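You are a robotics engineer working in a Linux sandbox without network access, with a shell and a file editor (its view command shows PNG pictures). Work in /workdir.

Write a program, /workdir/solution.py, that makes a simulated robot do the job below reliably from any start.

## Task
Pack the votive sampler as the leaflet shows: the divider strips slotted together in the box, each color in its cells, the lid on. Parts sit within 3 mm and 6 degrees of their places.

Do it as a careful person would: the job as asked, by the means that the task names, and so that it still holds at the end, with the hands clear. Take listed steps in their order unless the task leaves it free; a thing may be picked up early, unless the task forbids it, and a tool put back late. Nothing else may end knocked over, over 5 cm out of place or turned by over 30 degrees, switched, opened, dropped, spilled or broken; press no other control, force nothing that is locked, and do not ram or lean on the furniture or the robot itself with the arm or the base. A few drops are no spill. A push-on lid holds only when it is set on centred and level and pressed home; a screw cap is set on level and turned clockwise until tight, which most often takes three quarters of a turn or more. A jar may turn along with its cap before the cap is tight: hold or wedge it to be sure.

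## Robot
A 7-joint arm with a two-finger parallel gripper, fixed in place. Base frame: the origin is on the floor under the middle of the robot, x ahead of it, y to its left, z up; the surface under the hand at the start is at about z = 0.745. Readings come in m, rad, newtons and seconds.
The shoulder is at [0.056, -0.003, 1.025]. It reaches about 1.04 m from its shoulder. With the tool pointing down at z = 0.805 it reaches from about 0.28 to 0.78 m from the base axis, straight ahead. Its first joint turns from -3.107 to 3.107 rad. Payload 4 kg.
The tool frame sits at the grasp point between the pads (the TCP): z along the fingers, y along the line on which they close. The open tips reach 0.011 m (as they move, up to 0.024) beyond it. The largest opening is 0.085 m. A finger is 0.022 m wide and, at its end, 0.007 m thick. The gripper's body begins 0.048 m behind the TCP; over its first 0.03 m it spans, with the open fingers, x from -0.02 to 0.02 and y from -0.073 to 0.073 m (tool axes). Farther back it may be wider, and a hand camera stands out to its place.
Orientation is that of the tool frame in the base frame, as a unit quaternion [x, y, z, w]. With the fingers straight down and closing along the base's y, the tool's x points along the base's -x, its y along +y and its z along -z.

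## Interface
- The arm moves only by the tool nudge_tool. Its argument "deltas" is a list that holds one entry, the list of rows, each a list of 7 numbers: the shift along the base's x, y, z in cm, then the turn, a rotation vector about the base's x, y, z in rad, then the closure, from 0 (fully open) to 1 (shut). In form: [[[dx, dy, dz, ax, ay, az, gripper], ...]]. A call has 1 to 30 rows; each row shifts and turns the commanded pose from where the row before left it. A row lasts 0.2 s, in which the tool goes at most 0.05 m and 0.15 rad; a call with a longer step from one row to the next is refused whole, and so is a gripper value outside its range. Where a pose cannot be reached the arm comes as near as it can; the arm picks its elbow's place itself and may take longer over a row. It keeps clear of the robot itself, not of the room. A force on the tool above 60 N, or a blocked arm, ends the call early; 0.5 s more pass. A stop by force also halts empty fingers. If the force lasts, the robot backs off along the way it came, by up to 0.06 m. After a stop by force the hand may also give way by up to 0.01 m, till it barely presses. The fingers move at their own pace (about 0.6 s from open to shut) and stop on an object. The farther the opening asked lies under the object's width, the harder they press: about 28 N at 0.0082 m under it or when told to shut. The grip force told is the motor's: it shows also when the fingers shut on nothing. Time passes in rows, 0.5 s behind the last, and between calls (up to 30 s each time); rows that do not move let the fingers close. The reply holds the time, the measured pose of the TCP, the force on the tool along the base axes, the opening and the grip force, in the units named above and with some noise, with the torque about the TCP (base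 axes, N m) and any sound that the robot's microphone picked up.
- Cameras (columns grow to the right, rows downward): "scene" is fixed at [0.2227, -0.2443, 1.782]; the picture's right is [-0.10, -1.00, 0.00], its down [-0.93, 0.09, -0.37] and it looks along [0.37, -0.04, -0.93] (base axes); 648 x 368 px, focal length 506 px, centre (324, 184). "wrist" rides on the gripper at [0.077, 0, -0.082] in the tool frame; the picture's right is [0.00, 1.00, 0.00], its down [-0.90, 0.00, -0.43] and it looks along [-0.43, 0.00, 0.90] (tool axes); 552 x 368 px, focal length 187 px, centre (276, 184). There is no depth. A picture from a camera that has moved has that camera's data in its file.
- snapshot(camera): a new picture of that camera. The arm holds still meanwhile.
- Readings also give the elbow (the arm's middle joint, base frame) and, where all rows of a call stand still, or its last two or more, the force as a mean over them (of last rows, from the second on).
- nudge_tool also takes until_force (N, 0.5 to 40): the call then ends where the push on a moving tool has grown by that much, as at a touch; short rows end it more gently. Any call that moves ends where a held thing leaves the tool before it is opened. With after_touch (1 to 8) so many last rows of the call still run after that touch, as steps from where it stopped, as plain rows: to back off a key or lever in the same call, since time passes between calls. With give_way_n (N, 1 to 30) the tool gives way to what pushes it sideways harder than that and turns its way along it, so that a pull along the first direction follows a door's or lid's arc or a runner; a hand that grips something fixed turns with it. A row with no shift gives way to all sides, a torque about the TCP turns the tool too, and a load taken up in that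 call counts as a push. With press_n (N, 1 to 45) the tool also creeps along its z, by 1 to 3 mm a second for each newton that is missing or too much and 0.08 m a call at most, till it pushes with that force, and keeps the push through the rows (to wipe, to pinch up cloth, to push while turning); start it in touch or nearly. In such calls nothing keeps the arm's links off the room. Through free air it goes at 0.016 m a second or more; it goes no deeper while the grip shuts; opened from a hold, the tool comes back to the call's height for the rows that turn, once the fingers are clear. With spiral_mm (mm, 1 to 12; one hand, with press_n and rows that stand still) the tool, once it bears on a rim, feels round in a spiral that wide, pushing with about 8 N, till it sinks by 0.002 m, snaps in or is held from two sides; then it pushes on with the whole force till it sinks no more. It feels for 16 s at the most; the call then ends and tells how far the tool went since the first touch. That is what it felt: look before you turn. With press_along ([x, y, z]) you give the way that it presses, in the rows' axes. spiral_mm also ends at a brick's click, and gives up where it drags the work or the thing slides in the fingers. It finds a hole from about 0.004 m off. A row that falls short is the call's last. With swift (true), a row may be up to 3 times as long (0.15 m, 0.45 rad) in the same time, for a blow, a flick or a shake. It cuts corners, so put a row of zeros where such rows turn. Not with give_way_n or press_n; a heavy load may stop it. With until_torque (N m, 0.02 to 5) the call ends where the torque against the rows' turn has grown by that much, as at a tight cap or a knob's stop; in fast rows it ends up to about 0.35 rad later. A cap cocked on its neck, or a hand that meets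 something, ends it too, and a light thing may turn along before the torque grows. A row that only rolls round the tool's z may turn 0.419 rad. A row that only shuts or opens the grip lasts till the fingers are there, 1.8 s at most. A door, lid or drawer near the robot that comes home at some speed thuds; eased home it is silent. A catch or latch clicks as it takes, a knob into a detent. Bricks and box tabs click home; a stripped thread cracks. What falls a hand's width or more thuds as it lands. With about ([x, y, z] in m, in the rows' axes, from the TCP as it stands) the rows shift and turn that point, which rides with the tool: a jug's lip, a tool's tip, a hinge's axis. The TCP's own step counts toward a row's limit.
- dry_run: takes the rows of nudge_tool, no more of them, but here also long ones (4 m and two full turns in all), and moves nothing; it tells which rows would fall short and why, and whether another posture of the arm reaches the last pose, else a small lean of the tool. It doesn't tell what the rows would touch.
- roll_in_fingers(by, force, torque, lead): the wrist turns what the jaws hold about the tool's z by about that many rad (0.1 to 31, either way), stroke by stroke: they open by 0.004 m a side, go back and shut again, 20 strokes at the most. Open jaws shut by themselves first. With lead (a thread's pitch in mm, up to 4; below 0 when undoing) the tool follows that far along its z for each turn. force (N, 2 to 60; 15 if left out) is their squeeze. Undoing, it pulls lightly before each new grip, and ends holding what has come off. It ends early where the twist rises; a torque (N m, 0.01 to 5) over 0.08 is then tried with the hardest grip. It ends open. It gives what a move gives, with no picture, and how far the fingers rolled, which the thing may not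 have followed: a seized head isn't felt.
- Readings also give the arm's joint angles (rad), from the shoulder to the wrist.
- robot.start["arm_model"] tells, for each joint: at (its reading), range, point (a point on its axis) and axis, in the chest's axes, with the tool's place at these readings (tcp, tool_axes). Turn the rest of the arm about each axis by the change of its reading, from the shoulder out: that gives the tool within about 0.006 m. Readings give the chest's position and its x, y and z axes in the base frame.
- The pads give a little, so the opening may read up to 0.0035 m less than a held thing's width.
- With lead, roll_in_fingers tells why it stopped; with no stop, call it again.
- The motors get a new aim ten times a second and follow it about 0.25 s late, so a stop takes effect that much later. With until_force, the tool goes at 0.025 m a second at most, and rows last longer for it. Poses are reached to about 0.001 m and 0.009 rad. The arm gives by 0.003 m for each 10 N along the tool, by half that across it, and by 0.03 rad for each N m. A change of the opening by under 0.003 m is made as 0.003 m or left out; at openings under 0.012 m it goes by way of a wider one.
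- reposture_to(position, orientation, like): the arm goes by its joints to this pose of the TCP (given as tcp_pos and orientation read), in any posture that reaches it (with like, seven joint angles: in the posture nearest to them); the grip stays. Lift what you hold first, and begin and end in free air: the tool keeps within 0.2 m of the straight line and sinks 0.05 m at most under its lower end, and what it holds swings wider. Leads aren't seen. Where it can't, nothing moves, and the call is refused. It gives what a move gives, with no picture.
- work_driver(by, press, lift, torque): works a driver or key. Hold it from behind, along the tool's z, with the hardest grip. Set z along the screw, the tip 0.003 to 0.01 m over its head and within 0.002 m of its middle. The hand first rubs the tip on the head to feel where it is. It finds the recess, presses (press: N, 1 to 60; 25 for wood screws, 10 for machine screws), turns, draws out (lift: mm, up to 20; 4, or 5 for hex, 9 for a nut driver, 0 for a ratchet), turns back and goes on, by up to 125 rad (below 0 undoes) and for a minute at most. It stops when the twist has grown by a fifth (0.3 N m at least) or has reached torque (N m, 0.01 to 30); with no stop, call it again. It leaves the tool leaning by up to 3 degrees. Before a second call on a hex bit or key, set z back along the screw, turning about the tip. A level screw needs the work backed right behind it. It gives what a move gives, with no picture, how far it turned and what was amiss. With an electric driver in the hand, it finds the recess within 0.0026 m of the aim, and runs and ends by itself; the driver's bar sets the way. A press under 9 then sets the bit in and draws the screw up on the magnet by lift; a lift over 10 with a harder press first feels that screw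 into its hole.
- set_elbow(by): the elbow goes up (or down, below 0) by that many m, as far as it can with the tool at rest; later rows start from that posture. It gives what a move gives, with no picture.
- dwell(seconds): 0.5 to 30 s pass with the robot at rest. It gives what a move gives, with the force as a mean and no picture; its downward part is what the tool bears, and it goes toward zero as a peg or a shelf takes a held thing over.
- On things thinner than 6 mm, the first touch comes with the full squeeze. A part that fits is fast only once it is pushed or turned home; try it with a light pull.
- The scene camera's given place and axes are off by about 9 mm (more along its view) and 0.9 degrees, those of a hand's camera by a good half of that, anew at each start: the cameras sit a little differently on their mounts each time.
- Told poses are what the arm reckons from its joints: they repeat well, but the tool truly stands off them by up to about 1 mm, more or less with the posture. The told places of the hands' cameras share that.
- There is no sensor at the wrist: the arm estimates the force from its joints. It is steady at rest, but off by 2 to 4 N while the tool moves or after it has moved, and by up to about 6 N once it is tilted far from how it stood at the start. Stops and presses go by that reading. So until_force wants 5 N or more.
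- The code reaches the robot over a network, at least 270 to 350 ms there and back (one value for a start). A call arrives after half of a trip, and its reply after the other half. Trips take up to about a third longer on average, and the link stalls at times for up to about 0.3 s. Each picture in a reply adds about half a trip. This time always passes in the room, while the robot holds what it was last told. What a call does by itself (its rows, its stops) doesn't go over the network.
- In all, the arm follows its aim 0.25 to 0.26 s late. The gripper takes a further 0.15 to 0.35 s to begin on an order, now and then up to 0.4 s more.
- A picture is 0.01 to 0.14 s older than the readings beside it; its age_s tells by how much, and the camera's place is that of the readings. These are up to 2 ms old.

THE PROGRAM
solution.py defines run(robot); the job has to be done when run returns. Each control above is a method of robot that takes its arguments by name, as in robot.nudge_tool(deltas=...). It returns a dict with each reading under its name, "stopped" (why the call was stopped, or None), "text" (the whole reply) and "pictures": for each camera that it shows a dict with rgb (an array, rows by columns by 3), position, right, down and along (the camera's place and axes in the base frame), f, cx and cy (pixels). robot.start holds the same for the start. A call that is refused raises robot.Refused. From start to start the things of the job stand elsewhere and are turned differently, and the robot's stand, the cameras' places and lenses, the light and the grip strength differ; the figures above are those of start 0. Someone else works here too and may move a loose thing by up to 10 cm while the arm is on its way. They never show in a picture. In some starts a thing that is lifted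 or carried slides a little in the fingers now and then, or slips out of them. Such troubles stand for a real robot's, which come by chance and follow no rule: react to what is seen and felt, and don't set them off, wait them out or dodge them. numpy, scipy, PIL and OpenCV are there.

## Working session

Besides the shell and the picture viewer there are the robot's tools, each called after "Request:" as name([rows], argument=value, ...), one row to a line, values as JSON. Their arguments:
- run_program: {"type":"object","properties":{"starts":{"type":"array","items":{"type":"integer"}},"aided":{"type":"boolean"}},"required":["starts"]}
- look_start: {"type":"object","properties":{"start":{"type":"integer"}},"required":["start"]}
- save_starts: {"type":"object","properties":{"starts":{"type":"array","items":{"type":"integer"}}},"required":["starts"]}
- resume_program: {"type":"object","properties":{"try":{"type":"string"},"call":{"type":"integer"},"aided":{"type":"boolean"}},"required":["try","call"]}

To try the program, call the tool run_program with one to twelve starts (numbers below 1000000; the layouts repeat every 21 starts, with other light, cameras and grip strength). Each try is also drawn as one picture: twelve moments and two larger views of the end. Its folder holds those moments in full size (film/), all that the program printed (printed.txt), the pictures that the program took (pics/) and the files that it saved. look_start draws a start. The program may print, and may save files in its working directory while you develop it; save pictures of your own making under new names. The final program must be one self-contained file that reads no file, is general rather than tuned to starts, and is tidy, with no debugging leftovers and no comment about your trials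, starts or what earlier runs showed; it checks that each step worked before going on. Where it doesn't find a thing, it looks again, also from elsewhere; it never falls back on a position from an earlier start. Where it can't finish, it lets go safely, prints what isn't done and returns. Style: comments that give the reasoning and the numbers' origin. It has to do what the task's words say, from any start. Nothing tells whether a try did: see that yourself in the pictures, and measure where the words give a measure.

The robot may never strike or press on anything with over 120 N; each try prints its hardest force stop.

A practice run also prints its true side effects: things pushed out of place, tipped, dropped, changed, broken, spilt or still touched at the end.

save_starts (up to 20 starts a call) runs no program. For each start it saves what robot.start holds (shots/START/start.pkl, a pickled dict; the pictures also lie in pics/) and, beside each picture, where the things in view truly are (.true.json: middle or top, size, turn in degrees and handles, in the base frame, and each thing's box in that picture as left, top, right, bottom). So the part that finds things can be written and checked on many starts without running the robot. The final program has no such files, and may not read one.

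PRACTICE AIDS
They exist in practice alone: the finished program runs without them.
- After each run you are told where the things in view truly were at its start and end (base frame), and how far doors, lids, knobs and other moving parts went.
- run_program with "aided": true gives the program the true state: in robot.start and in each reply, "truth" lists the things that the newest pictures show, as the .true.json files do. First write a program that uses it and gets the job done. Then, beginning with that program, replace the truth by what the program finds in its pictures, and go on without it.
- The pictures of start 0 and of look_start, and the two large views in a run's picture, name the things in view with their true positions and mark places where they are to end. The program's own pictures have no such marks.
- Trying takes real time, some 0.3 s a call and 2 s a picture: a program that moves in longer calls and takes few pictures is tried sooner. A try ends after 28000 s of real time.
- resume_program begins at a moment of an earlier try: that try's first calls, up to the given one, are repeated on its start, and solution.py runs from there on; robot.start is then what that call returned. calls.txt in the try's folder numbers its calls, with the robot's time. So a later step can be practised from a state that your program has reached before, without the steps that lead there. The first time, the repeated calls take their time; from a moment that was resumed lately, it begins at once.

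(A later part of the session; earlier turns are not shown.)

```bash
cd /workdir && wc -l src/*.py && cat src/a_geom.py src/b_arm.py src/c_view.py
```

```text
  178 src/a_geom.py
   54 src/b_arm.py
  199 src/c_view.py
   60 src/d_box.py
   79 src/e_strip.py
  103 src/f_votive.py
   37 src/g_lid.py
   62 src/h_site.py
   70 src/i_scene.py
   77 src/j_plan.py
  437 src/k_job.py
 1356 total
"""Pack the votive sampler: four divider strips, nine votives, the lid.

Everything is located with the wrist camera, whose seat on the gripper is
calibrated on the box at the outset. Lengths are in metres and angles in
degrees unless a name says otherwise; a pose is a 4 x 4 matrix.
"""
from functools import lru_cache

import cv2
import numpy as np
from scipy.spatial.transform import Rotation

MM = 1e-3
UP = np.array([0.0, 0.0, 1.0])

# The leaflet, for a box whose label faces the robot: the brown strips run
# parallel to the label, the white ones across; then the votives go in row by
# row from the back, each row listed from left to right.
LEAFLET = (("pink", "green", "purple"),
           ("purple", "pink", "green"),
           ("green", "purple", "pink"))

# Sizes of the kit, measured in rectified close-ups. The box's frame lies in the
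# middle of its rim, with x away from the robot and z up.
RIM_Z = 0.788                 # only a first guess: the calibration measures it
FLOOR, BOARD, TABLE = -30 * MM, -34 * MM, -43 * MM    # heights under the rim
BOX_IN, BOX_TOP, BOX_OUT = 73.5 * MM, 75 * MM, 76.5 * MM   # half widths: inside, flat of the rim, outside
RIM_BEVEL = 3.5 * MM          # depth of the chamfer round the outside of the rim
PITCH = 50 * MM               # from cell to cell, and from divider to divider
STRIP_HALF, STRIP_THICK, STRIP_HIGH = 73 * MM, 3 * MM, 28 * MM
R_FOOT, R_TOP, VOTIVE_HIGH, WICK = 19.9 * MM, 21 * MM, 47.3 * MM, 8 * MM
LID_HALF, WINDOW_HALF, RIBBON_HALF = 80.5 * MM, 68.5 * MM, 7.2 * MM
LID_HIGH, KNOB_HIGH, KNOB_R = 60 * MM, 20 * MM, 11 * MM

# The arm, from its joint model.
SHOULDER = np.array([0.06, 0.0, 1.025])
UPPER_ARM, FOREARM, WRIST_TO_TCP = 0.421, 0.314, 0.3095
FULL_GAP = 85 * MM
CAMERA_SEAT = np.array([0.077, 0.0, -0.082])
FINGERS_DOWN = np.diag([1.0, -1.0, -1.0])


class Retry(Exception):
    """A step did not work: the job looks again and repeats it."""


# ---------------------------------------------------------------- geometry

def unit(v):
    return v / np.linalg.norm(v, axis=-1, keepdims=True)


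def wrap(angle, period=360.0):
    return (angle + period / 2) % period - period / 2


def pose(p=(0, 0, 0), R=None):
    T = np.eye(4)
    T[:3, 3] = p
    if R is not None:
        T[:3, :3] = R
    return T


def turn(axis, angle):
    return Rotation.from_euler(axis, angle, degrees=True).as_matrix()


def twist(v):
    """The pose made of a shift v[:3] and a rotation vector v[3:] (rad)."""
    return pose(v[:3], Rotation.from_rotvec(v[3:6]).as_matrix())


def inv(T):
    return pose(-T[:3, :3].T @ T[:3, 3], T[:3, :3].T)


def apply(T, points):
    return np.asarray(points, float) @ T[:3, :3].T + T[:3, 3]


def shifted(T, d):
    return pose(T[:3, 3] + d, T[:3, :3])


def at_height(T, z):
    return shifted(T, (z - T[2, 3]) * UP)


def misfit(A, B):
    """Distance and angle between two poses."""
    angle = Rotation.from_matrix(A[:3, :3].T @ B[:3, :3]).magnitude()
    return np.linalg.norm(A[:3, 3] - B[:3, 3]), np.degrees(angle)


def blend(A, B, share):
    """The pose that lies `share` of the way from A to B."""
    step = inv(A) @ B
    return A @ twist(share * np.r_[step[:3, 3], Rotation.from_matrix(step[:3, :3]).as_rotvec()])


def bearing(v):
    return np.degrees(np.arctan2(v[1], v[0]))


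def lean(axis):
    """Angle of a direction from the vertical."""
    return np.degrees(np.arccos(np.clip(axis[2], -1, 1)))


def hand(heading, tilt=0.0, roll=0.0):
    """Tool axes with the camera's side toward `heading`; `tilt` swings the
    fingertips from straight down toward that side, about the closing line."""
    return turn("ZYX", [heading, -tilt, roll]) @ FINGERS_DOWN


def hand_angles(T):
    """The inverse of hand(). The last joint's stop lies where the camera faces
    the robot, so the heading is counted from the direction away from it."""
    heading, pitch, roll = Rotation.from_matrix(T[:3, :3] @ FINGERS_DOWN).as_euler("ZYX", degrees=True)
    outward = bearing(T[:3, 3] - SHOULDER)
    return np.array([outward + wrap(heading - outward), -pitch, roll])


def between(A, B, count):
    """Poses from A (left out) to B, turning the way that the last joint allows."""
    a, b = hand_angles(A), hand_angles(B)
    return [pose(A[:3, 3] + share * (B - A)[:3, 3], hand(*(a + share * (b - a))))
            for share in np.arange(1, count + 1) / count]


def reachable(T, slack=0.0):
    """Whether the arm takes this pose, elbow up, well inside its joint ranges."""
    arm = T[:3, 3] - WRIST_TO_TCP * T[:3, 2] - SHOULDER
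    d = np.linalg.norm(arm)
    # Folded, the arm spans 0.25 m; stretched, 0.735 m.
    if not 0.31 - slack < d < 0.715 + slack or np.hypot(*arm[:2]) < 0.26 - slack:
        return False
    along = (UPPER_ARM ** 2 - FOREARM ** 2 + d * d) / (2 * d)
    elbow = along * arm / d + np.sqrt(UPPER_ARM ** 2 - along ** 2) * unit(UP - arm[2] * arm / d ** 2)
    bend = np.degrees(np.arccos(np.clip(unit(arm - elbow) @ T[:3, 2], -1, 1)))
    return bend < 105 and abs(hand_angles(T)[0] - bearing(T[:3, 3] - SHOULDER)) < 140


def tip_reach(gap):
    """How far the fingertips stand beyond the TCP; they swing on 57 mm links."""
    return 24 * MM - 57 * MM * (1 - np.sqrt(1 - ((gap / 2 - 5 * MM) / (57 * MM)) ** 2))


def gripper_parts(gap):
    """Fingers and linkages as prisms in the tool frame: (half width in x, outline in y, z)."""
    a, tip = gap / 2, tip_reach(gap)
    knuckle = tip - 37.5 * MM
    finger = [(a, tip), (a + 7 * MM, tip), (a + 14 * MM, knuckle), (a, knuckle)]
    linkage = [(a + MM, knuckle), (a + 15 * MM, knuckle), (a + 31 * MM, tip - 55 * MM),
               (62 * MM + a / 4, -78 * MM), (5 * MM, -78 * MM)]
    return [(width, np.array(outline) * [side, 1])
            for side in (1, -1) for width, outline in ((11 * MM, finger), (18 * MM, linkage))]



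@lru_cache
def hand_shape(gap):
    """The hand as balls (x, y, z, radius) in the tool frame; on the fingers they shrink to points."""
    balls = [(0, 0, -0.085, 0.038)] + [(0, 0, z, 0.048) for z in np.arange(-0.12, -0.33, -0.03)]
    balls += [(0.085, y, -0.097, 0.024) for y in (-0.03, 0, 0.03)] + [(0.05, 0, -0.11, 0.03)]      # the camera
    for width, outline in gripper_parts(gap):
        for a, b in zip(outline, np.roll(outline, -1, 0)):
            edge = np.linspace(a, b, int(np.linalg.norm(b - a) / (7 * MM)) + 1, endpoint=False)
            balls += [(x, y, z, 0) for x in np.linspace(-width, width, 5) for y, z in edge]
    return np.array(balls)


def camera_at(eye, heading, tilt):
    """The tool pose that puts the wrist camera at `eye`."""
    R = hand(heading, tilt)
    return pose(eye - R @ CAMERA_SEAT, R)


# --------------------------------------------------------------------- arm

class Arm:
    """Absolute moves on top of the robot's relative rows."""

    def __init__(self, robot):
        self.robot = robot
        self.camera = Camera()
        self.closure = 0.0
        self.read(robot.start)
        self.aim = self.tcp         # where the robot is believed to be commanded

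    def read(self, reply):
        self.reply = reply
        self.tcp = pose(reply["tcp_pos"], Rotation.from_quat(reply["orientation"]).as_matrix())
        self.gap = reply["finger_gap"]

    def move(self, goal, speed=0.2, touch=None):
        """Go straight to a pose; with `touch` (N), stop at such a push. Tells whether it was reached."""
        # A row lasts 0.2 s and may turn by 8.6 degrees.
        count = max(misfit(self.aim, goal)[0] / (0.2 * speed), np.abs(hand_angles(goal) - hand_angles(self.aim)).sum() / 8)
        path = [self.aim] + between(self.aim, goal, int(count) + 1)
        rows = [[*map(float, (B - A)[:3, 3] * 100), *map(float, Rotation.from_matrix(B[:3, :3] @ A[:3, :3].T).as_rotvec()),
                 self.closure] for A, B in zip(path, path[1:])]
        options = {"until_force": touch} if touch else {}
        for k in range(0, len(rows), 30):
            self.read(self.robot.nudge_tool(deltas=[rows[k:k + 30]], **options))
            if self.reply["stopped"]:
                self.aim = self.tcp
                return False
        off, turned = misfit(self.tcp, goal)
        # Friction leaves up to a millimetre; more means that the command has ended elsewhere.
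        self.aim = self.tcp if off > 1.5 * MM or turned > 1 else blend(goal, self.tcp, 0.2)
        return off < 5 * MM and turned < 2.5

    def settle(self, goal):
        """Go to a pose in free air, and once more if it was missed by more than friction explains."""
        for _ in range(2):
            arrived = self.move(goal, speed=0.1)
            if misfit(self.tcp, goal)[0] < 0.7 * MM:
                break
            self.aim = blend(self.aim, self.tcp, 0.5)
        return arrived

    def grip(self, gap):
        """Drive the fingers to an opening (0 shuts them hard); tells where they stopped."""
        self.closure = float(np.clip(1 - gap / FULL_GAP, 0, 1))
        self.read(self.robot.nudge_tool(deltas=[[[0, 0, 0, 0, 0, 0, self.closure]] * 2]))
        return self.gap

    def look(self):
        return View(self.robot.snapshot(camera="wrist")["pictures"]["wrist"], self.tcp, self.gap, self.camera)


# ---------------------------------------------------------------- pictures

# The colours in the room, as log(red / green) and log(blue / green) after white
# balance. These ratios hardly change with the shading.
COLOURS = {"pink": (0.33, 0.06), "purple": (0.17, 0.42), "green": (-0.23, -0.31),
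           "mat": (-0.33, 0.0), "lid": (-0.46, -0.26), "ribbon": (0.2, -0.64),
           "brown": (0.2, -0.35), "cream": (0.06, -0.13), "white": (0.0, 0.0), "label": (0.62, -0.07)}


class Camera:
    """What is learned about the wrist camera in this start."""

    def __init__(self):
        self.mount = np.eye(4)      # its true seat, seen from its told one
        self.gains = np.ones(3)     # undo its colour cast


class View:
    """A wrist picture with the pose that it was taken from."""

    def __init__(self, picture, tcp, gap, camera):
        self.raw = np.asarray(picture["rgb"], np.float32)
        axes = np.column_stack([picture["right"], picture["down"], picture["along"]])
        self.told = pose(picture["position"], Rotation.from_matrix(axes).as_matrix())
        self.f = picture["f"]
        self.centre = np.array([picture["cx"], picture["cy"]]) - 0.5    # pixel middles lie at whole numbers
        self.tcp, self.gap, self.camera = tcp, gap, camera
        self.cache = {}

    @property
    def pose(self):
        return self.told @ self.camera.mount

    @property
    def eye(self):
        return self.pose[:3, 3]

    def project(self, points, mount=None):
        T = self.pose if mount is None else self.told @ mount
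        local = (np.asarray(points, float) - T[:3, 3]) @ T[:3, :3]
        return local[..., :2] / np.maximum(local[..., 2:], 5 * MM) * self.f + self.centre

    def on_level(self, uv, z):
        """Where the rays through these pixels meet the height z."""
        uv = (np.asarray(uv, float) - self.centre) / self.f
        rays = np.concatenate([uv, np.ones_like(uv[..., :1])], -1) @ self.pose[:3, :3].T
        return self.eye + rays * (z - self.eye[2]) / np.minimum(rays[..., 2:], -0.05)

    def kept(self, name, make):
        if name not in self.cache:
            self.cache[name] = make()
        return self.cache[name]

    @property
    def rgb(self):
        """White-balanced, with the grain smoothed."""
        return self.kept("rgb", lambda: cv2.GaussianBlur(self.raw * self.camera.gains.astype(np.float32), (0, 0), 0.6))

    @property
    def clear(self):
        """1 where the gripper does not cover the picture."""
        def make():
            covered = np.zeros(self.raw.shape[:2], np.uint8)
            palm = (37 * MM, np.array([(y, z) for y in (-45 * MM, 45 * MM) for z in (-72 * MM, -80 * MM)]))
            for width, outline in gripper_parts(self.gap) + [palm]:
                corners = [(x, y, z) for x in (-width, width) for y, z in outline]
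                uv = self.project(apply(self.tcp, corners))
                cv2.fillConvexPoly(covered, cv2.convexHull(uv.round().astype(np.int32)), 1)
            covered[[0, -1], :] = covered[:, [0, -1]] = 1
            return np.float32(1 - cv2.dilate(covered, np.ones((7, 7), np.uint8)))
        return self.kept("clear", make)

    def sees(self, uv):
        return sample(self.clear, uv) > 0.99

    def mask(self, *names):
        """1 where the nearest of the known colours is one of these."""
        def labels():
            logs = np.log(self.rgb + 4)
            chroma = logs[..., None, ::2] - logs[..., None, 1:2]
            return ((chroma - np.float32(list(COLOURS.values()))) ** 2).sum(-1).argmin(-1)
        wanted = np.isin(list(COLOURS), names)
        return self.kept(names, lambda: np.float32(wanted[self.kept("labels", labels)] * self.clear))

    def from_above(self, image, grid, z):
        """An image resampled on a grid of base x, y at the height z."""
        return sample(image, self.project(np.dstack([grid, np.full(grid.shape[:2], z)])))


def sample(image, uv):
    """Bilinear samples of an image; zero outside it."""
    rows = np.float32(uv if uv.ndim == 3 else uv.reshape(1, -1, 2)).clip(-9, 9999)
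    values = cv2.remap(image, rows, None, cv2.INTER_LINEAR) if uv.size else np.zeros(0)
    return values.reshape(uv.shape[:-1] + image.shape[2:])


def floor_grid(middle, half, step):
    """Base x, y on a square grid."""
    n = int(half / step)
    return middle[:2] + step * np.stack(np.mgrid[-n:n + 1, -n:n + 1], -1)


def balance(camera, views):
    """The grey table is the commonest bright thing in an overview: make it neutral."""
    pixels = np.concatenate([view.raw[view.clear > 0] for view in views])
    light = pixels.sum(1)
    low, high = np.percentile(light, [60, 90])
    grey = np.median(pixels[(light >= low) & (light <= high)], axis=0)
    camera.gains = 150 / grey
    for view in views:
        view.cache.clear()


# ----------------------------------------------------------- fitting models

def straight_edge(view, T, start, end, outward, count):
    """Points along a model's edge, and its normals in the picture."""
    points = np.linspace(start, end, count)
    uv = view.project(apply(T, points))
    normal = unit(view.project(apply(T, points + 0.01 * (end - start))) - uv)[:, ::-1] * [1, -1]
    side = np.sum((view.project(apply(T, points + MM * outward)) - uv) * normal, 1)
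    return points, normal * np.where(side < 0, -1, 1)[:, None]


def silhouette(view, T, corners):
    """Points about 3 px apart on the outline of a convex model, and its normals in the picture."""
    uv = view.project(apply(T, corners))
    a = cv2.convexHull(np.float32(uv), returnPoints=False)[:, 0]
    b = np.roll(a, -1)
    length = np.linalg.norm(uv[b] - uv[a], axis=1)
    counts = np.clip(np.round(length / 3), 1, 60).astype(int)
    share = np.concatenate([(np.arange(n) + 0.5) / n for n in counts])[:, None]
    a, b = np.repeat(a, counts), np.repeat(b, counts)
    return corners[a] + share * (corners[b] - corners[a]), unit(uv[b] - uv[a])[:, ::-1] * [1, -1]


class Marks:
    """The edges found in one view near a model's points: where, within `reach`
    pixels along the normals, the colours of `mask` end."""

    def __init__(self, view, T, points, normal, mask, reach):
        uv = view.project(apply(T, points))
        steps = np.arange(-reach - 2, reach + 2.01, 0.25)
        line = uv[:, None] + steps[:, None] * normal[:, None]
        along = normal[:, None, ::-1] * [1, -1]
        rgb, inside = (sum(sample(image, line + k * along) for k in (-0.7, 0, 0.7)) / 3 for image in (view.rgb, mask))
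        steps = steps[8:-8]
        ends = np.clip(inside[:, :-16] - inside[:, 16:], 0, 1)
        contrast = np.linalg.norm(rgb[:, 5:-11] - rgb[:, 11:-5], axis=2) * (ends > 0.3)
        best = (contrast * ends / (1 + (steps / reach) ** 2)).argmax(1)
        # The centroid of the contrast's peak places the edge to a fraction of a pixel.
        peak = contrast * (np.abs(np.arange(len(steps)) - best[:, None]) <= 5)
        weight = np.clip(peak - 0.7 * peak.max(1, keepdims=True), 0, None)
        found = uv + (weight @ steps / (weight.sum(1) + 1e-9))[:, None] * normal
        in_sight = view.sees(uv - 2 * normal) & view.sees(uv + 2 * normal)
        good = in_sight & view.sees(found + 2 * normal) & (peak.max(1) > 8) & (np.abs(steps[best]) < reach)
        self.view, self.expected = view, in_sight.sum()
        self.points, self.found, self.normal = points[good], found[good], normal[good]

    def errors(self, T, mount=None):
        return np.sum((self.view.project(apply(T, self.points), mount) - self.found) * self.normal, 1)


def solve(errors, v, give, scale):
    """Robust Gauss-Newton from `v`. `give` is how far from zero each unknown may
    plausibly lie (0 holds it), `scale` the error at which trust halves."""
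    free = np.flatnonzero(give)
    prior = (0.5 / np.asarray(give)[free]) ** 2
    v = np.array(v, float)
    for _ in range(5):
        e = errors(v)
        J = np.column_stack([(errors(v + 1e-6 * step) - e) / 1e-6 for step in np.eye(len(v))[free]])
        w = 1 / (1 + (e / scale) ** 2)
        v[free] -= np.linalg.solve(J.T @ (w[:, None] * J) + np.diag(prior), J.T @ (w * e) + prior * v[free])
    return v


def fit(views, T, find_marks, give, reaches, axes=np.eye(3)):
    """Move the pose T, by shifts and turns about `axes`, onto the edges in the views.

    Returns it with the share of the edges in sight that then fit."""
    frame = pose(T[:3, 3], axes)
    local = inv(frame) @ T

    def errors(v):
        # Blur widens a thing on all sides alike: that is the seventh unknown, in pixels.
        moved = frame @ twist(v) @ local
        return np.concatenate([m.errors(moved) for m in marks]) + v[6]

    v = np.zeros(7)
    for reach in reaches:
        marks = [m for view in views for m in find_marks(view, T, reach)]
        if sum(len(m.points) for m in marks) < 8:
            return T, 0.0
        v = solve(errors, v, [*give, 0.1], 0.25 * reach)
        T = frame @ twist(v) @ local
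    return T, np.sum(np.abs(errors(v)) < 1.2) / sum(m.expected for m in marks)
```

```bash
cd /workdir && cat src/k_job.py; cat build.sh dev_tail.py
```

```text
# ----------------------------------------------------------------- the job

CELLS = [(row, column) for row in range(3) for column in range(3)]
STRIP_TOP = FLOOR + STRIP_HIGH
SEATS = ([("brown", pose([x, 0, STRIP_TOP], turn("z", 90))) for x in (PITCH / 2, -PITCH / 2)]
         + [("white", pose([0, y, STRIP_TOP])) for y in (PITCH / 2, -PITCH / 2)])


def need(condition, otherwise):
    if not condition:
        raise Retry(otherwise)


class Job:
    def __init__(self, robot):
        self.arm = Arm(robot)
        self.scene = None
        self.load = None            # while something is held: its points in the tool frame, as balls
        self.taken_at = None        # and the tool's pose and opening when it was taken

    # ---- moving

    def travel(self, goal):
        """Go to a pose by the lowest way that is clear, so that whatever slips does not fall far."""
        arm, obstacles = self.arm, self.scene.obstacles()
        shape = hand_shape(round(arm.gap, 3))
        shape = shape if self.load is None else np.vstack([shape, self.load])
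        middle = pose(apply(self.scene.box, [-0.05, 0, 0]), hand(0, 10))
        best = (0.0, None)
        for z in min(arm.aim[2, 3], goal[2, 3]) + np.array([0, 0.01, 0.02, 0.03, 0.045, 0.06, 0.08, 0.11, 0.15]):
            ends = [at_height(T, max(z, T[2, 3])) for T in (arm.aim, goal)]
            for way in (ends, [ends[0], at_height(middle, z), ends[1]]):
                steps = [T for A, B in zip(way, way[1:]) for T in between(A, B, int(misfit(A, B)[0] / 0.015) + 8)]
                if best[0] < 12 * MM and all(reachable(T, 12 * MM) for T in steps):
                    best = max(best, (min(clearance(T, shape, obstacles) for T in steps), way), key=lambda b: b[0])
        need(best[1], "no clear way was found")
        for T in best[1] + [goal]:
            if misfit(arm.aim, T)[0] > MM or misfit(arm.aim, T)[1] > 1:
                arm.move(T, speed=0.22 if self.load is None else 0.15)
                self.check_hold()
                need(not arm.reply["stopped"], "the arm was stopped on its way")
        need(arm.settle(goal) if misfit(arm.tcp, goal)[0] > 0.7 * MM else True, "a pose was out of reach")

    def check_hold(self):
        if self.load is not None and self.arm.gap < 0.6 * self.taken_at[1]:
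            self.load = None
            raise Retry("it slipped out of the fingers")

    def take(self, grasp, width, points):
        """Come down on a thing and grip it; `points` outline it in the base frame."""
        arm = self.arm
        need(arm.move(grasp, speed=0.05, touch=10), "the fingers met something")
        # The pads give, so the opening may read up to 3.5 mm less than the width.
        need(max(width - 4 * MM, width / 2) < arm.grip(0) < width + 2.5 * MM, "the grip did not close on it")
        self.load = np.pad(apply(inv(arm.tcp), points), ((0, 0), (0, 1)))
        self.taken_at = (arm.tcp, arm.gap)

    def lift(self, height):
        self.arm.move(shifted(self.arm.aim, height * UP), speed=0.06)
        self.check_hold()

    def lower(self, goal, touch):
        """Let the load down until it is at the goal or bears on something; tells how much too high it is."""
        self.arm.move(goal, speed=0.05, touch=touch)
        self.check_hold()
        return self.arm.tcp[2, 3] - goal[2, 3]

    def release(self, gap):
        self.arm.grip(gap)
        self.load = None
        self.lift(40 * MM)

    # ---- looking

    def look_at(self, target, offsets):
        """A view of a point, between the open fingers, from the first of the offsets that the camera can take."""
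        self.arm.grip(FULL_GAP)
        obstacles = self.scene.obstacles()
        for offset in np.asarray(offsets):
            eye = target + offset
            poses = [camera_at(eye, bearing(eye - SHOULDER) + swing, tilt)
                     for swing in range(-120, 121, 30) for tilt in range(-15, 60, 10)]
            # The clearest part of the picture lies 17 degrees from the fingers' direction.
            off_axis = [np.degrees(np.arccos(unit(-offset) @ T[:3, :3] @ turn("y", -17)[:, 2])) for T in poses]
            for k in np.argsort([angle + 0.5 * awkwardness(T) for angle, T in zip(off_axis, poses)]):
                if off_axis[k] < 25 and reachable(poses[k]) and clearance(poses[k], hand_shape(FULL_GAP), obstacles) > 12 * MM:
                    self.travel(poses[k])
                    return self.arm.look()
        raise Retry("there was no place to look from")

    def overview(self, box, spots):
        """Views from high over these spots of the box's frame. Shut fingers hide the least."""
        self.arm.grip(0)
        for x, y in spots:
            for tilt in (25, 40, 10):
                goal = pose(apply(box, [x, y, 0.19]), hand(0, tilt))
                if reachable(goal):
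                    self.arm.move(goal)
                    yield self.arm.look()
                    break

    def start(self):
        """Find the box, and calibrate the camera on it from all round."""
        arm = self.arm
        for view in self.overview(pose([0.56, 0, RIM_Z + 0.04]), [(-0.06, y) for y in (-0.1, -0.3, 0.1, 0.3)]):
            balance(arm.camera, [view])
            box = spot_box(view)
            if box is not None:
                break
        need(box is not None, "the box was not found")
        views = [view, *self.overview(box, [(-0.06, -0.3), (-0.06, 0.25)])]
        arm.move(camera_at(box[:3, 3] + [-0.03, 0, 0.2], 0, 25))
        arm.grip(FULL_GAP)
        close = []
        for heading, tilt in ((0, 25), (100, 25), (100, 0), (0, 0), (-100, 0), (-100, 25)):
            arm.move(camera_at(box[:3, 3] + 0.152 * UP + turn("z", heading)[:, 0] * (-0.03 if tilt else 0.03), heading, tilt))
            close.append(arm.look())
        arm.move(camera_at(box[:3, 3] + [-0.03, 0, 0.2], 0, 25))
        box = calibrate(close + views, box)
        need(box is not None, "the camera could not be calibrated")
        self.scene = Scene(views, box)
        for view in views:
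            self.take_in(view, strips=True)
        # Each strip stands in a pair of blocks, 20 by 14 by 8 mm, that will stay behind.
        self.scene.rack = [cuboid(T @ pose([x, 0, 4 * MM - STRIP_HIGH]), np.array([10, 7, 4]) * MM)
                           for _, T in self.scene.strips for x in (-60 * MM, 60 * MM)]

    def take_in(self, view, strips):
        """Note all that an overview shows."""
        scene = self.scene
        scene.notice(view)
        lid = find_lid(view, scene.site)
        scene.lid = scene.lid if lid is None else lid
        for colour, T in find_strips(view, scene.box) if strips else []:
            scene.strips = [old for old in scene.strips if misfit(old[1], T)[0] > 15 * MM] + [(colour, T)]

    def survey(self, wide):
        """Look over the whole table again, from more places if `wide`."""
        scene, arm = self.scene, self.arm
        arm.move(at_height(arm.aim, max(arm.aim[2, 3], scene.box[2, 3] + 0.12)))
        spots = [(-0.06, 0), (-0.06, -0.3), (-0.06, 0.25)]
        spots += [(0.03, 0.35), (-0.2, 0.3), (-0.2, 0), (-0.2, -0.3), (0.03, -0.15)] * wide
        strips, scene.strips = self.seated < len(SEATS), []
        for k, view in enumerate(self.overview(scene.box, spots)):
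            if k == 0:
                self.track_box(view)
            self.take_in(view, strips)

    def track_box(self, view):
        """Follow the box, which is loose; tells whether it is where it was, give or take a nudge."""
        scene = self.scene
        box, share = fit([view], scene.box, rim_marks, LEVEL, (6, 3, 2, 2))
        if share < 0.6 and (rough := spot_box(view)) is not None:
            yaw = bearing(scene.box[:3, 0]) + wrap(bearing(rough[:3, 0]) - bearing(scene.box[:3, 0]), 90)
            box, share = fit([view], pose([*rough[:2, 3], scene.box[2, 3]], turn("z", yaw)), rim_marks, LEVEL, (8, 4, 2, 2))
        if share < 0.6:
            return False
        for votive in scene.packed.values():
            votive.pose = box @ inv(scene.box) @ votive.pose
        shift, scene.box = misfit(scene.box, box)[0], box
        return shift < 8 * MM

    # ---- strips

    def place_strip(self, colour, seat):
        arm, scene = self.arm, self.scene
        choice = [T for c, T in scene.strips if c == colour]
        need(choice, f"no {colour} strip was found")
        strip = min(choice, key=lambda T: misfit(T, scene.box)[0])
        held = self.take_strip(strip)
        for attempt in range(3):
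            def tool(T):
                return scene.box @ T @ inv(held)

            # Over the mat, the end under the camera shows best. It may have slid in the fingers.
            self.travel(tool(seat @ pose([18 * MM, 0, 25 * MM - FLOOR])))
            view = arm.look()
            need(self.track_box(view), "the box was moved")
            shift = strip_end(view, arm.tcp @ held, 1, 8 * MM)
            held = held @ pose([shift or 0, 0, 0])
            # The bevels on its corners, the slots and the guides catch it from 2 mm off.
            arm.settle(tool(seat @ pose([0, 0, 20 * MM - FLOOR])))
            high = self.lower(tool(shifted(seat, -4 * MM * UP)), touch=10) - 4 * MM
            # If it has slid down, it is home with the hand higher; its far end tells.
            if high < 2.5 * MM or strip_end(arm.look(), scene.box @ seat, -1, 1.5 * MM) is not None:
                break
            need(attempt < 2, "the strip does not go in")
            held = self.level_strip(held)
        self.release(15 * MM)
        arm.grip(FULL_GAP)
        view = arm.look()
        self.track_box(view)
        ends = [strip_end(view, scene.box @ seat, side, 3 * MM) for side in (1, -1)]
        self.note(ends)

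    def note(self, *a):
        pass

    def take_strip(self, strip):
        """Take a strip by its middle, 22 mm deep; tells its pose in the hand."""
        arm, scene = self.arm, self.scene
        view = self.look_at(strip[:3, 3], [(-0.02, 0, 0.17), (-0.06, 0, 0.17)])
        scene.notice(view)
        found, share = fit([view], strip, strip_marks, LEVEL, (5, 3, 2))
        need(share > 0.45, "the strip was moved")
        found = pose(found[:3, 3], turn("z", wrap(bearing(found[:3, 0]), 180)))
        # At a tilt of 3 degrees the camera is right over the strip's end, where sliding down does not shift it.
        grasps = [found @ pose([x, 0, 0], hand(0, tilt)) @ pose([0, 0, 22 * MM - tip_reach(0)])
                  for x in (0, -8 * MM, 8 * MM) for tilt in (3, 6, 9, 12, 16, 22)]
        grasp = next((T for T in grasps if tool_fits(T, [18 * MM], scene.obstacles(strip), 2 * MM)), None)
        need(grasp is not None, "the strip cannot be gripped")
        arm.grip(18 * MM)
        self.travel(shifted(grasp, HOVER))
        self.take(grasp, STRIP_THICK, apply(found, [(x, 0, -STRIP_HIGH) for x in np.linspace(-1, 1, 15) * STRIP_HALF]))
        scene.strips = [other for other in scene.strips if other[1] is not strip]
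        # The pads turn it into their plane.
        held = inv(arm.tcp) @ found
        held = pose(held[:3, 3] * [1, 0, 1], hand(0, hand_angles(arm.tcp)[1]).T)
        self.lift(20 * MM)
        return held

    def level_strip(self, held):
        """Press the held strip on the rim, across a corner of the box: that sets it
        level in the fingers and tells its height there."""
        arm, box = self.arm, self.scene.box
        arm.move(at_height(arm.aim, (box @ pose([0, 0, 50 * MM]) @ inv(held))[2, 3]), speed=0.05)
        across = box @ pose([-28 * MM, 28 * MM, STRIP_HIGH], turn("z", 45))
        self.travel(shifted(across, 25 * MM * UP) @ inv(held))
        self.lower(shifted(across, -12 * MM * UP) @ inv(held), touch=12)
        held = inv(arm.tcp) @ at_height(arm.tcp @ held, across[2, 3])
        self.lift(25 * MM)
        return held

    # ---- votives

    def fill(self, cell):
        """Bring a votive of the cell's colour into it, by way of free spots if need be."""
        scene, colour = self.scene, LEAFLET[cell[0]][cell[1]]
        for _ in range(6):
            place = scene.cell_pose(cell)[:3, 3]
            # A votive that has fallen into the box is in the way and is dealt with first.
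            choice = ([v for v in scene.votives if scene.in_box(v.middle)]
                      or [v for v in scene.votives if v.colour == colour])
            need(choice, f"no {colour} votive was found")
            # A far votive needs a tilted hand, for which there is most room early on.
            choice.sort(key=lambda v: (plan_into_cell(scene, v, cell) is None, v.lying, -np.linalg.norm(v.middle - SHOULDER)))
            votive = self.inspect(choice[0])
            if self.accept(votive):
                if cell in scene.packed:
                    return
                continue
            direct = plan_into_cell(scene, votive, cell) if votive.colour == colour else None
            transfer = direct or plan_aside(scene, votive)
            need(transfer, f"a {votive.colour} votive cannot be gripped")
            if self.accept(self.carry(votive, transfer, cell if direct else None)):
                return
        raise Retry(f"the {colour} votive does not stand in its cell")

    def accept(self, votive):
        """Count a votive as packed if it stands in a cell of its colour, well within the 3 mm and 6 degrees asked."""
        scene = self.scene
        for cell in CELLS:
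            off = votive.middle - scene.cell_pose(cell)[:3, 3]
            if (LEAFLET[cell[0]][cell[1]] == votive.colour and np.hypot(*off[:2]) < 2 * MM
                    and abs(off[2]) < 4 * MM and lean(votive.pose[:3, 2]) < 5):
                scene.votives = [v for v in scene.votives if v is not votive]
                scene.packed[cell] = votive
                return True
        return False

    def inspect(self, rough):
        """Measure a votive in two close views, and see which end has the wick."""
        scene = self.scene
        back = turn("z", bearing(rough.middle - SHOULDER))
        first = self.look_at(rough.middle, [back @ [x, 0, 0.17] for x in (-0.02, -0.06, 0.03, -0.1, -0.14)])
        if scene.in_box(rough.middle):
            self.track_box(first)
        scene.notice(first)
        near = [v for v in scene.votives if v.colour == rough.colour and np.linalg.norm(v.middle - rough.middle) < 30 * MM]
        need(near, "the votive was moved")
        rough = near[0]
        if rough.lying:
            ends = sorted((side * unit(rough.pose[:3, 2] * [1, 1, 0]) for side in (1, -1)), key=lambda d: d @ back[:, 0])
            offsets = [far * end + high * UP for far, high in ((0.12, 0.13), (0.11, 0.16)) for end in ends]
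        else:
            offsets = [back @ [x, y, 0.16] for x in (-0.03, -0.08, 0.02, -0.13) for y in (0.06, -0.06)]
        second = self.look_at(rough.middle, offsets)
        votive, share = fit_votive([first, second], rough.colour, rough.middle, scene.rests_at(rough.middle))
        need(share > 0.55, "the votive was moved")
        view = second if votive.lying else first
        self.note(votive.shows_wick(view))
        if (votive.shows_wick(view) > 0.07) != (apply(inv(votive.pose), view.eye)[2] > 0):
            votive.pose = votive.pose @ pose(R=turn("x", 180))
        scene.votives = [v for v in scene.votives if v is not rough] + [votive]
        return votive

    def carry(self, votive, transfer, cell):
        """Take a votive to the transfer's goal, which may be a cell; tells where it then is."""
        arm, scene = self.arm, self.scene
        arm.grip(transfer.gap)
        self.travel(shifted(transfer.grasp, HOVER))
        # A last look, as things may be moved while the arm is on its way.
        seen, share = fit([arm.look()], votive.pose, votive.marks, (5 * MM, 5 * MM, 0, 0, 0, 0), (5, 3, 2))
        need(share > 0.5 and misfit(seen, votive.pose)[0] < 3 * MM, "the votive was moved")
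        self.take(transfer.grasp, HOLD_GAP, apply(votive.pose, VOTIVE))
        scene.votives = [v for v in scene.votives if v is not votive]
        self.lift(45 * MM if votive.hidden_below else 15 * MM)
        held, goal = transfer.held, transfer.goal
        above = (25 * MM - FLOOR if cell else 30 * MM) * UP
        self.travel(shifted(goal, above) @ inv(held))
        for _ in range(3):
            view, box = arm.look(), scene.box
            if cell:
                need(self.track_box(view), "the box was moved")
                goal = scene.box @ inv(box) @ goal
            # Between the pads it can only slide, and swing about their line.
            seen, share = fit([view], arm.tcp @ held, Votive(votive.colour, None).marks,
                              (6 * MM, MM, 12 * MM, 0, 0.15, 0), (18, 10, 5, 3, 2), arm.tcp[:3, :3])
            need(share > 0.5, "the votive is not seen in the hand")
            change, held = misfit(seen, arm.tcp @ held), inv(arm.tcp) @ seen
            if change[0] < 5 * MM and change[1] < 4:
                break
            arm.settle(shifted(goal, above) @ inv(held))
        tool = shifted(goal, -(5 if cell else 3) * MM * UP) @ inv(held)
        if cell:
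            tips = apply(tool, hand_shape(HOLD_GAP)[:, :3])[:, 2].min()
            tool = shifted(tool, max(0, scene.box[2, 3] + 1.5 * MM - tips) * UP)
        arm.settle(at_height(tool, arm.aim[2, 3] - 8 * MM))
        need(self.lower(tool, touch=7) < 9 * MM, "the votive met something on its way down")
        self.release(RELEASE_GAP)
        arm.grip(FULL_GAP)
        view = arm.look()
        if cell:
            self.track_box(view)
            goal = scene.cell_pose(cell)
        placed = Votive(votive.colour, goal, scene.box[2, 3] if cell else 0)
        placed.pose, share = fit([view], goal, placed.marks, (10 * MM, 10 * MM, 0, 0, 0, 0.2), (6, 3, 2))
        need(share > 0.55, "the votive did not stay where it was put")
        scene.votives.append(placed)
        return placed

    # ---- lid

    def close_box(self):
        arm, scene = self.arm, self.scene
        view = self.look_at(scene.box[:3, 3], [(-0.01, 0, 0.19), (-0.05, 0, 0.19)])
        self.track_box(view)
        need(scene.lid is not None, "the lid was not found")
        back = turn("z", bearing(scene.lid[:3, 3] - SHOULDER))
        views = [self.look_at(scene.lid[:3, 3], [back @ [x, y, 0.19] for x in (-0.03, -0.07, -0.11, -0.15)]) for y in (0.04, -0.04)]
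        lid = find_lid(views[1], scene.site)
        need(lid is not None, "the lid was moved")
        scene.lid, share = fit(views, lid, lid_marks, LOOSE, (3, 2, 2))
        need(share > 0.6, "the lid was moved")
        lid = scene.lid
        seat = scene.box @ pose([0, 0, FLOOR + LID_HIGH])
        obstacles = scene.obstacles(lid)
        options = []
        for tilt in range(0, 50, 5):
            # The lowest corner of the fingertips stays 2 mm over the lid.
            R = hand(0, tilt)
            past = (KNOB_HIGH - 9 * MM - 11 * MM * R[2, 0]) / -R[2, 2]
            grip = pose((KNOB_HIGH - 7 * MM) * UP + (past - tip_reach(2 * KNOB_R)) * R[:, 2], R)
            for spin in range(0, 360, 15):
                held = inv(pose(R=turn("z", spin)) @ grip)
                if tool_fits(lid @ inv(held), [45 * MM], obstacles, 2 * MM) and reachable(shifted(lid @ inv(held), 0.07 * UP), 5 * MM):
                    for quarter in range(4):
                        goal = seat @ pose(R=turn("z", 90 * quarter))
                        if tool_fits(goal @ inv(held), [45 * MM], obstacles, 2 * MM):
                            options.append((awkwardness(lid @ inv(held)) + awkwardness(goal @ inv(held)), held, goal))
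        need(options, "the lid cannot be gripped")
        _, held, goal = min(options, key=lambda option: option[0])
        arm.grip(45 * MM)
        self.travel(shifted(lid @ inv(held), HOVER))
        seen, share = fit([arm.look()], lid, lid_marks, LEVEL, (5, 3, 2))
        need(share > 0.5 and misfit(seen, lid)[0] < 3 * MM, "the lid was moved")
        skirt = [LID_HALF * (out + s * along) - LID_HIGH * UP for out, along in SIDES for s in np.linspace(-1, 1, 12)]
        self.take(lid @ inv(held), 2 * KNOB_R, apply(lid, skirt))
        scene.lid = None
        self.lift(15 * MM)
        self.travel(shifted(goal, 70 * MM * UP) @ inv(held))
        for height in (70 * MM, 40 * MM):
            arm.settle(shifted(goal, height * UP) @ inv(held))
            seen, share = fit([arm.look()], arm.tcp @ held, lid_marks, (6 * MM, 3 * MM, 10 * MM, 0.05, 0.15, 0.05),
                              (16, 8, 4, 2, 2), arm.tcp[:3, :3])
            need(share > 0.5, "the lid is not seen in the hand")
            held = inv(arm.tcp) @ seen
        arm.settle(shifted(goal, 35 * MM * UP) @ inv(held))
        high = self.lower(shifted(goal, -8 * MM * UP) @ inv(held), touch=12)
        arm.look()
        high = self.lower(shifted(goal, -12 * MM * UP) @ inv(held), touch=20)
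        arm.look()
        self.release(40 * MM)
        scene.lid = goal
        view = self.look_at(goal[:3, 3], [(-0.03, 0, 0.19)])
        fit([view], goal, lid_marks, LOOSE, (6, 3, 2))

    # ---- the whole

    def recover(self, wide):
        """Put back what is held, get clear, and look at everything anew."""
        arm = self.arm
        if self.scene is None:
            return
        if self.load is not None:
            self.lift(max(0, self.scene.box[2, 3] + 0.08 - arm.aim[2, 3]))
            self.travel(shifted(self.taken_at[0], HOVER))
            self.lower(shifted(self.taken_at[0], -2 * MM * UP), touch=7)
        self.release(min(arm.gap + 10 * MM, FULL_GAP))
        self.survey(wide)

    def pack(self):
        self.seated = 0
        failures = 0
        while True:
            try:
                if self.scene is None:
                    self.start()
                elif self.seated < len(SEATS):
                    self.place_strip(*SEATS[self.seated])
                    self.seated += 1
                elif len(self.scene.packed) < len(CELLS):
                    self.fill(next(cell for cell in CELLS if cell not in self.scene.packed))
                else:
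                    return self.close_box()
                failures = 0
            except Retry as why:
                failures += 1
                print("retry:", why)
                if failures > 3:
                    return
                self.recover(failures > 1)


def run(robot):
    Job(robot).pack()
#!/bin/bash
cd /workdir
if [ "$1" = final ]; then cat src/*.py > solution.py; else cat src/*.py $2 dev_tail.py > solution.py; fi
python -m py_compile solution.py && wc -l solution.py

# ---- dev hooks
import pickle as _pk, sys as _sys, traceback as _tb, time as _tm
np.set_printoptions(precision=4, suppress=True, linewidth=250)
_L=[];_f=[None];_depth=[0]
def _w(*a):
    if _f[0] is None:_f[0]=open('dev.log','w')
    print('  '*_depth[0]+' '.join(map(str,a)),file=_f[0],flush=True)
def _s(x):
    if isinstance(x,np.ndarray) and x.shape==(4,4):
        if x[2,2]<-0.3: return 'H[%.1f %.1f %.1f|%.1f %.1f %.1f]'%(*x[:3,3]*1e3,*hand_angles(x))
        return 'T[%.1f %.1f %.1f|%.1f %.1f %.1f]'%(*x[:3,3]*1e3,*Rotation.from_matrix(x[:3,:3]).as_euler('ZYX',degrees=True))
    if isinstance(x,(float,np.floating)):return '%.4g'%x
    if isinstance(x,(list,tuple)):return '('+','.join(_s(k) for k in x[:12])+')'
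    if isinstance(x,View):return 'v%d'%getattr(x,'n',-1)
    if isinstance(x,(Arm,Job)):return ''
    if hasattr(x,'colour') and hasattr(x,'pose'):return x.colour+_s(x.pose)
    if isinstance(x,Transfer):return 'grasp'+_s(x.grasp)+' gap %.0f to'%(x.gap*1e3)+_s(x.goal@inv(x.held))
    if callable(x):return getattr(x,'__name__','f')
    return ' '.join(str(x).split())[:90]
class _R:
    def __init__(s,r):s.r=r;s.start=r.start;s.Refused=r.Refused;s.n=0
    def __getattr__(s,k):
        def f(**a):
            s.n+=1;o=getattr(s.r,k)(**a);s.last=o
            if k!='snapshot':
                T=pose(o['tcp_pos'],Rotation.from_quat(o['orientation']).as_matrix())
                snd=[l for l in o['text'].splitlines() if 'sound' in l.lower() or 'heard' in l.lower()]
                _w('#%d'%s.n,k[:5],len(a['deltas'][0]) if 'deltas' in a else '',a.get('until_force',''),'t=%.1f'%o['time'],_s(T),'F',np.round(o['wrist_force'],1),'M',np.round(o['wrist_torque'],2),'gap %.1f'%(o['finger_gap']*1e3),o['gripper_force'],'STOP '+str(o['stopped']) if o['stopped'] else '',*snd)
            return o
        return f
_QUIET=('check_hold','overview','lift')
_look=Arm.look
def _lk(s):
    v=_look(s);o=s.robot.last;c=dict(o['pictures']['wrist']);v.n=len(_L)
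    c['rgb']=cv2.imencode('.png',np.asarray(c['rgb'],np.uint8))[1].tobytes()
    c.update(tag=_sys._getframe(1).f_code.co_name,tcp=s.tcp,gap=s.gap,truth=o.get('truth'),call=s.robot.n,mount=s.camera.mount,gains=s.camera.gains);_L.append(c)
    _w('#%d'%s.robot.n,'look v%d'%v.n,c['tag']);return v
Arm.look=_lk
def _wrap(f,pre):
    def g(*a,**k):
        if not pre and _sys._getframe(1).f_code.co_name in('find_votives','fit_votive','find_strips','find_lid'):return f(*a,**k)
        if pre:_w('>',f.__name__,*map(_s,a),*['%s=%s'%(n,_s(x)) for n,x in k.items()]);_depth[0]+=1
        try:o=f(*a,**k)
        except BaseException as e:
            _w('!',f.__name__,repr(e));raise
        finally:_depth[0]-=pre
        if o is not None or not pre:_w('<',f.__name__,*([] if pre else map(_s,a[:3])),'=',_s(o))
        return o
    g.__name__=f.__name__
    return g
for _n in 'calibrate spot_box find_strips find_lid fit_votive strip_end fit'.split():
    if _n in globals():globals()[_n]=_wrap(globals()[_n],0)
for _c in Job.__mro__[:-1]:
    for _n,_g in list(vars(_c).items()):
        if callable(_g) and _n[0]!='_' and _n not in globals().get('_QUIET',()):setattr(_c,_n,_wrap(_g,1))
_mv=Arm.move
def _move(s,*w,**k):
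    _w('move',_s(w[-1]));return _mv(s,*w,**k)
Arm.move=_move
_run=run
def run(robot):
    try:_run(_R(robot))
    except BaseException:
        _w(_tb.format_exc());print(_tb.format_exc()[-600:])
    finally:_pk.dump(_L,open('log.pkl','wb'))
```

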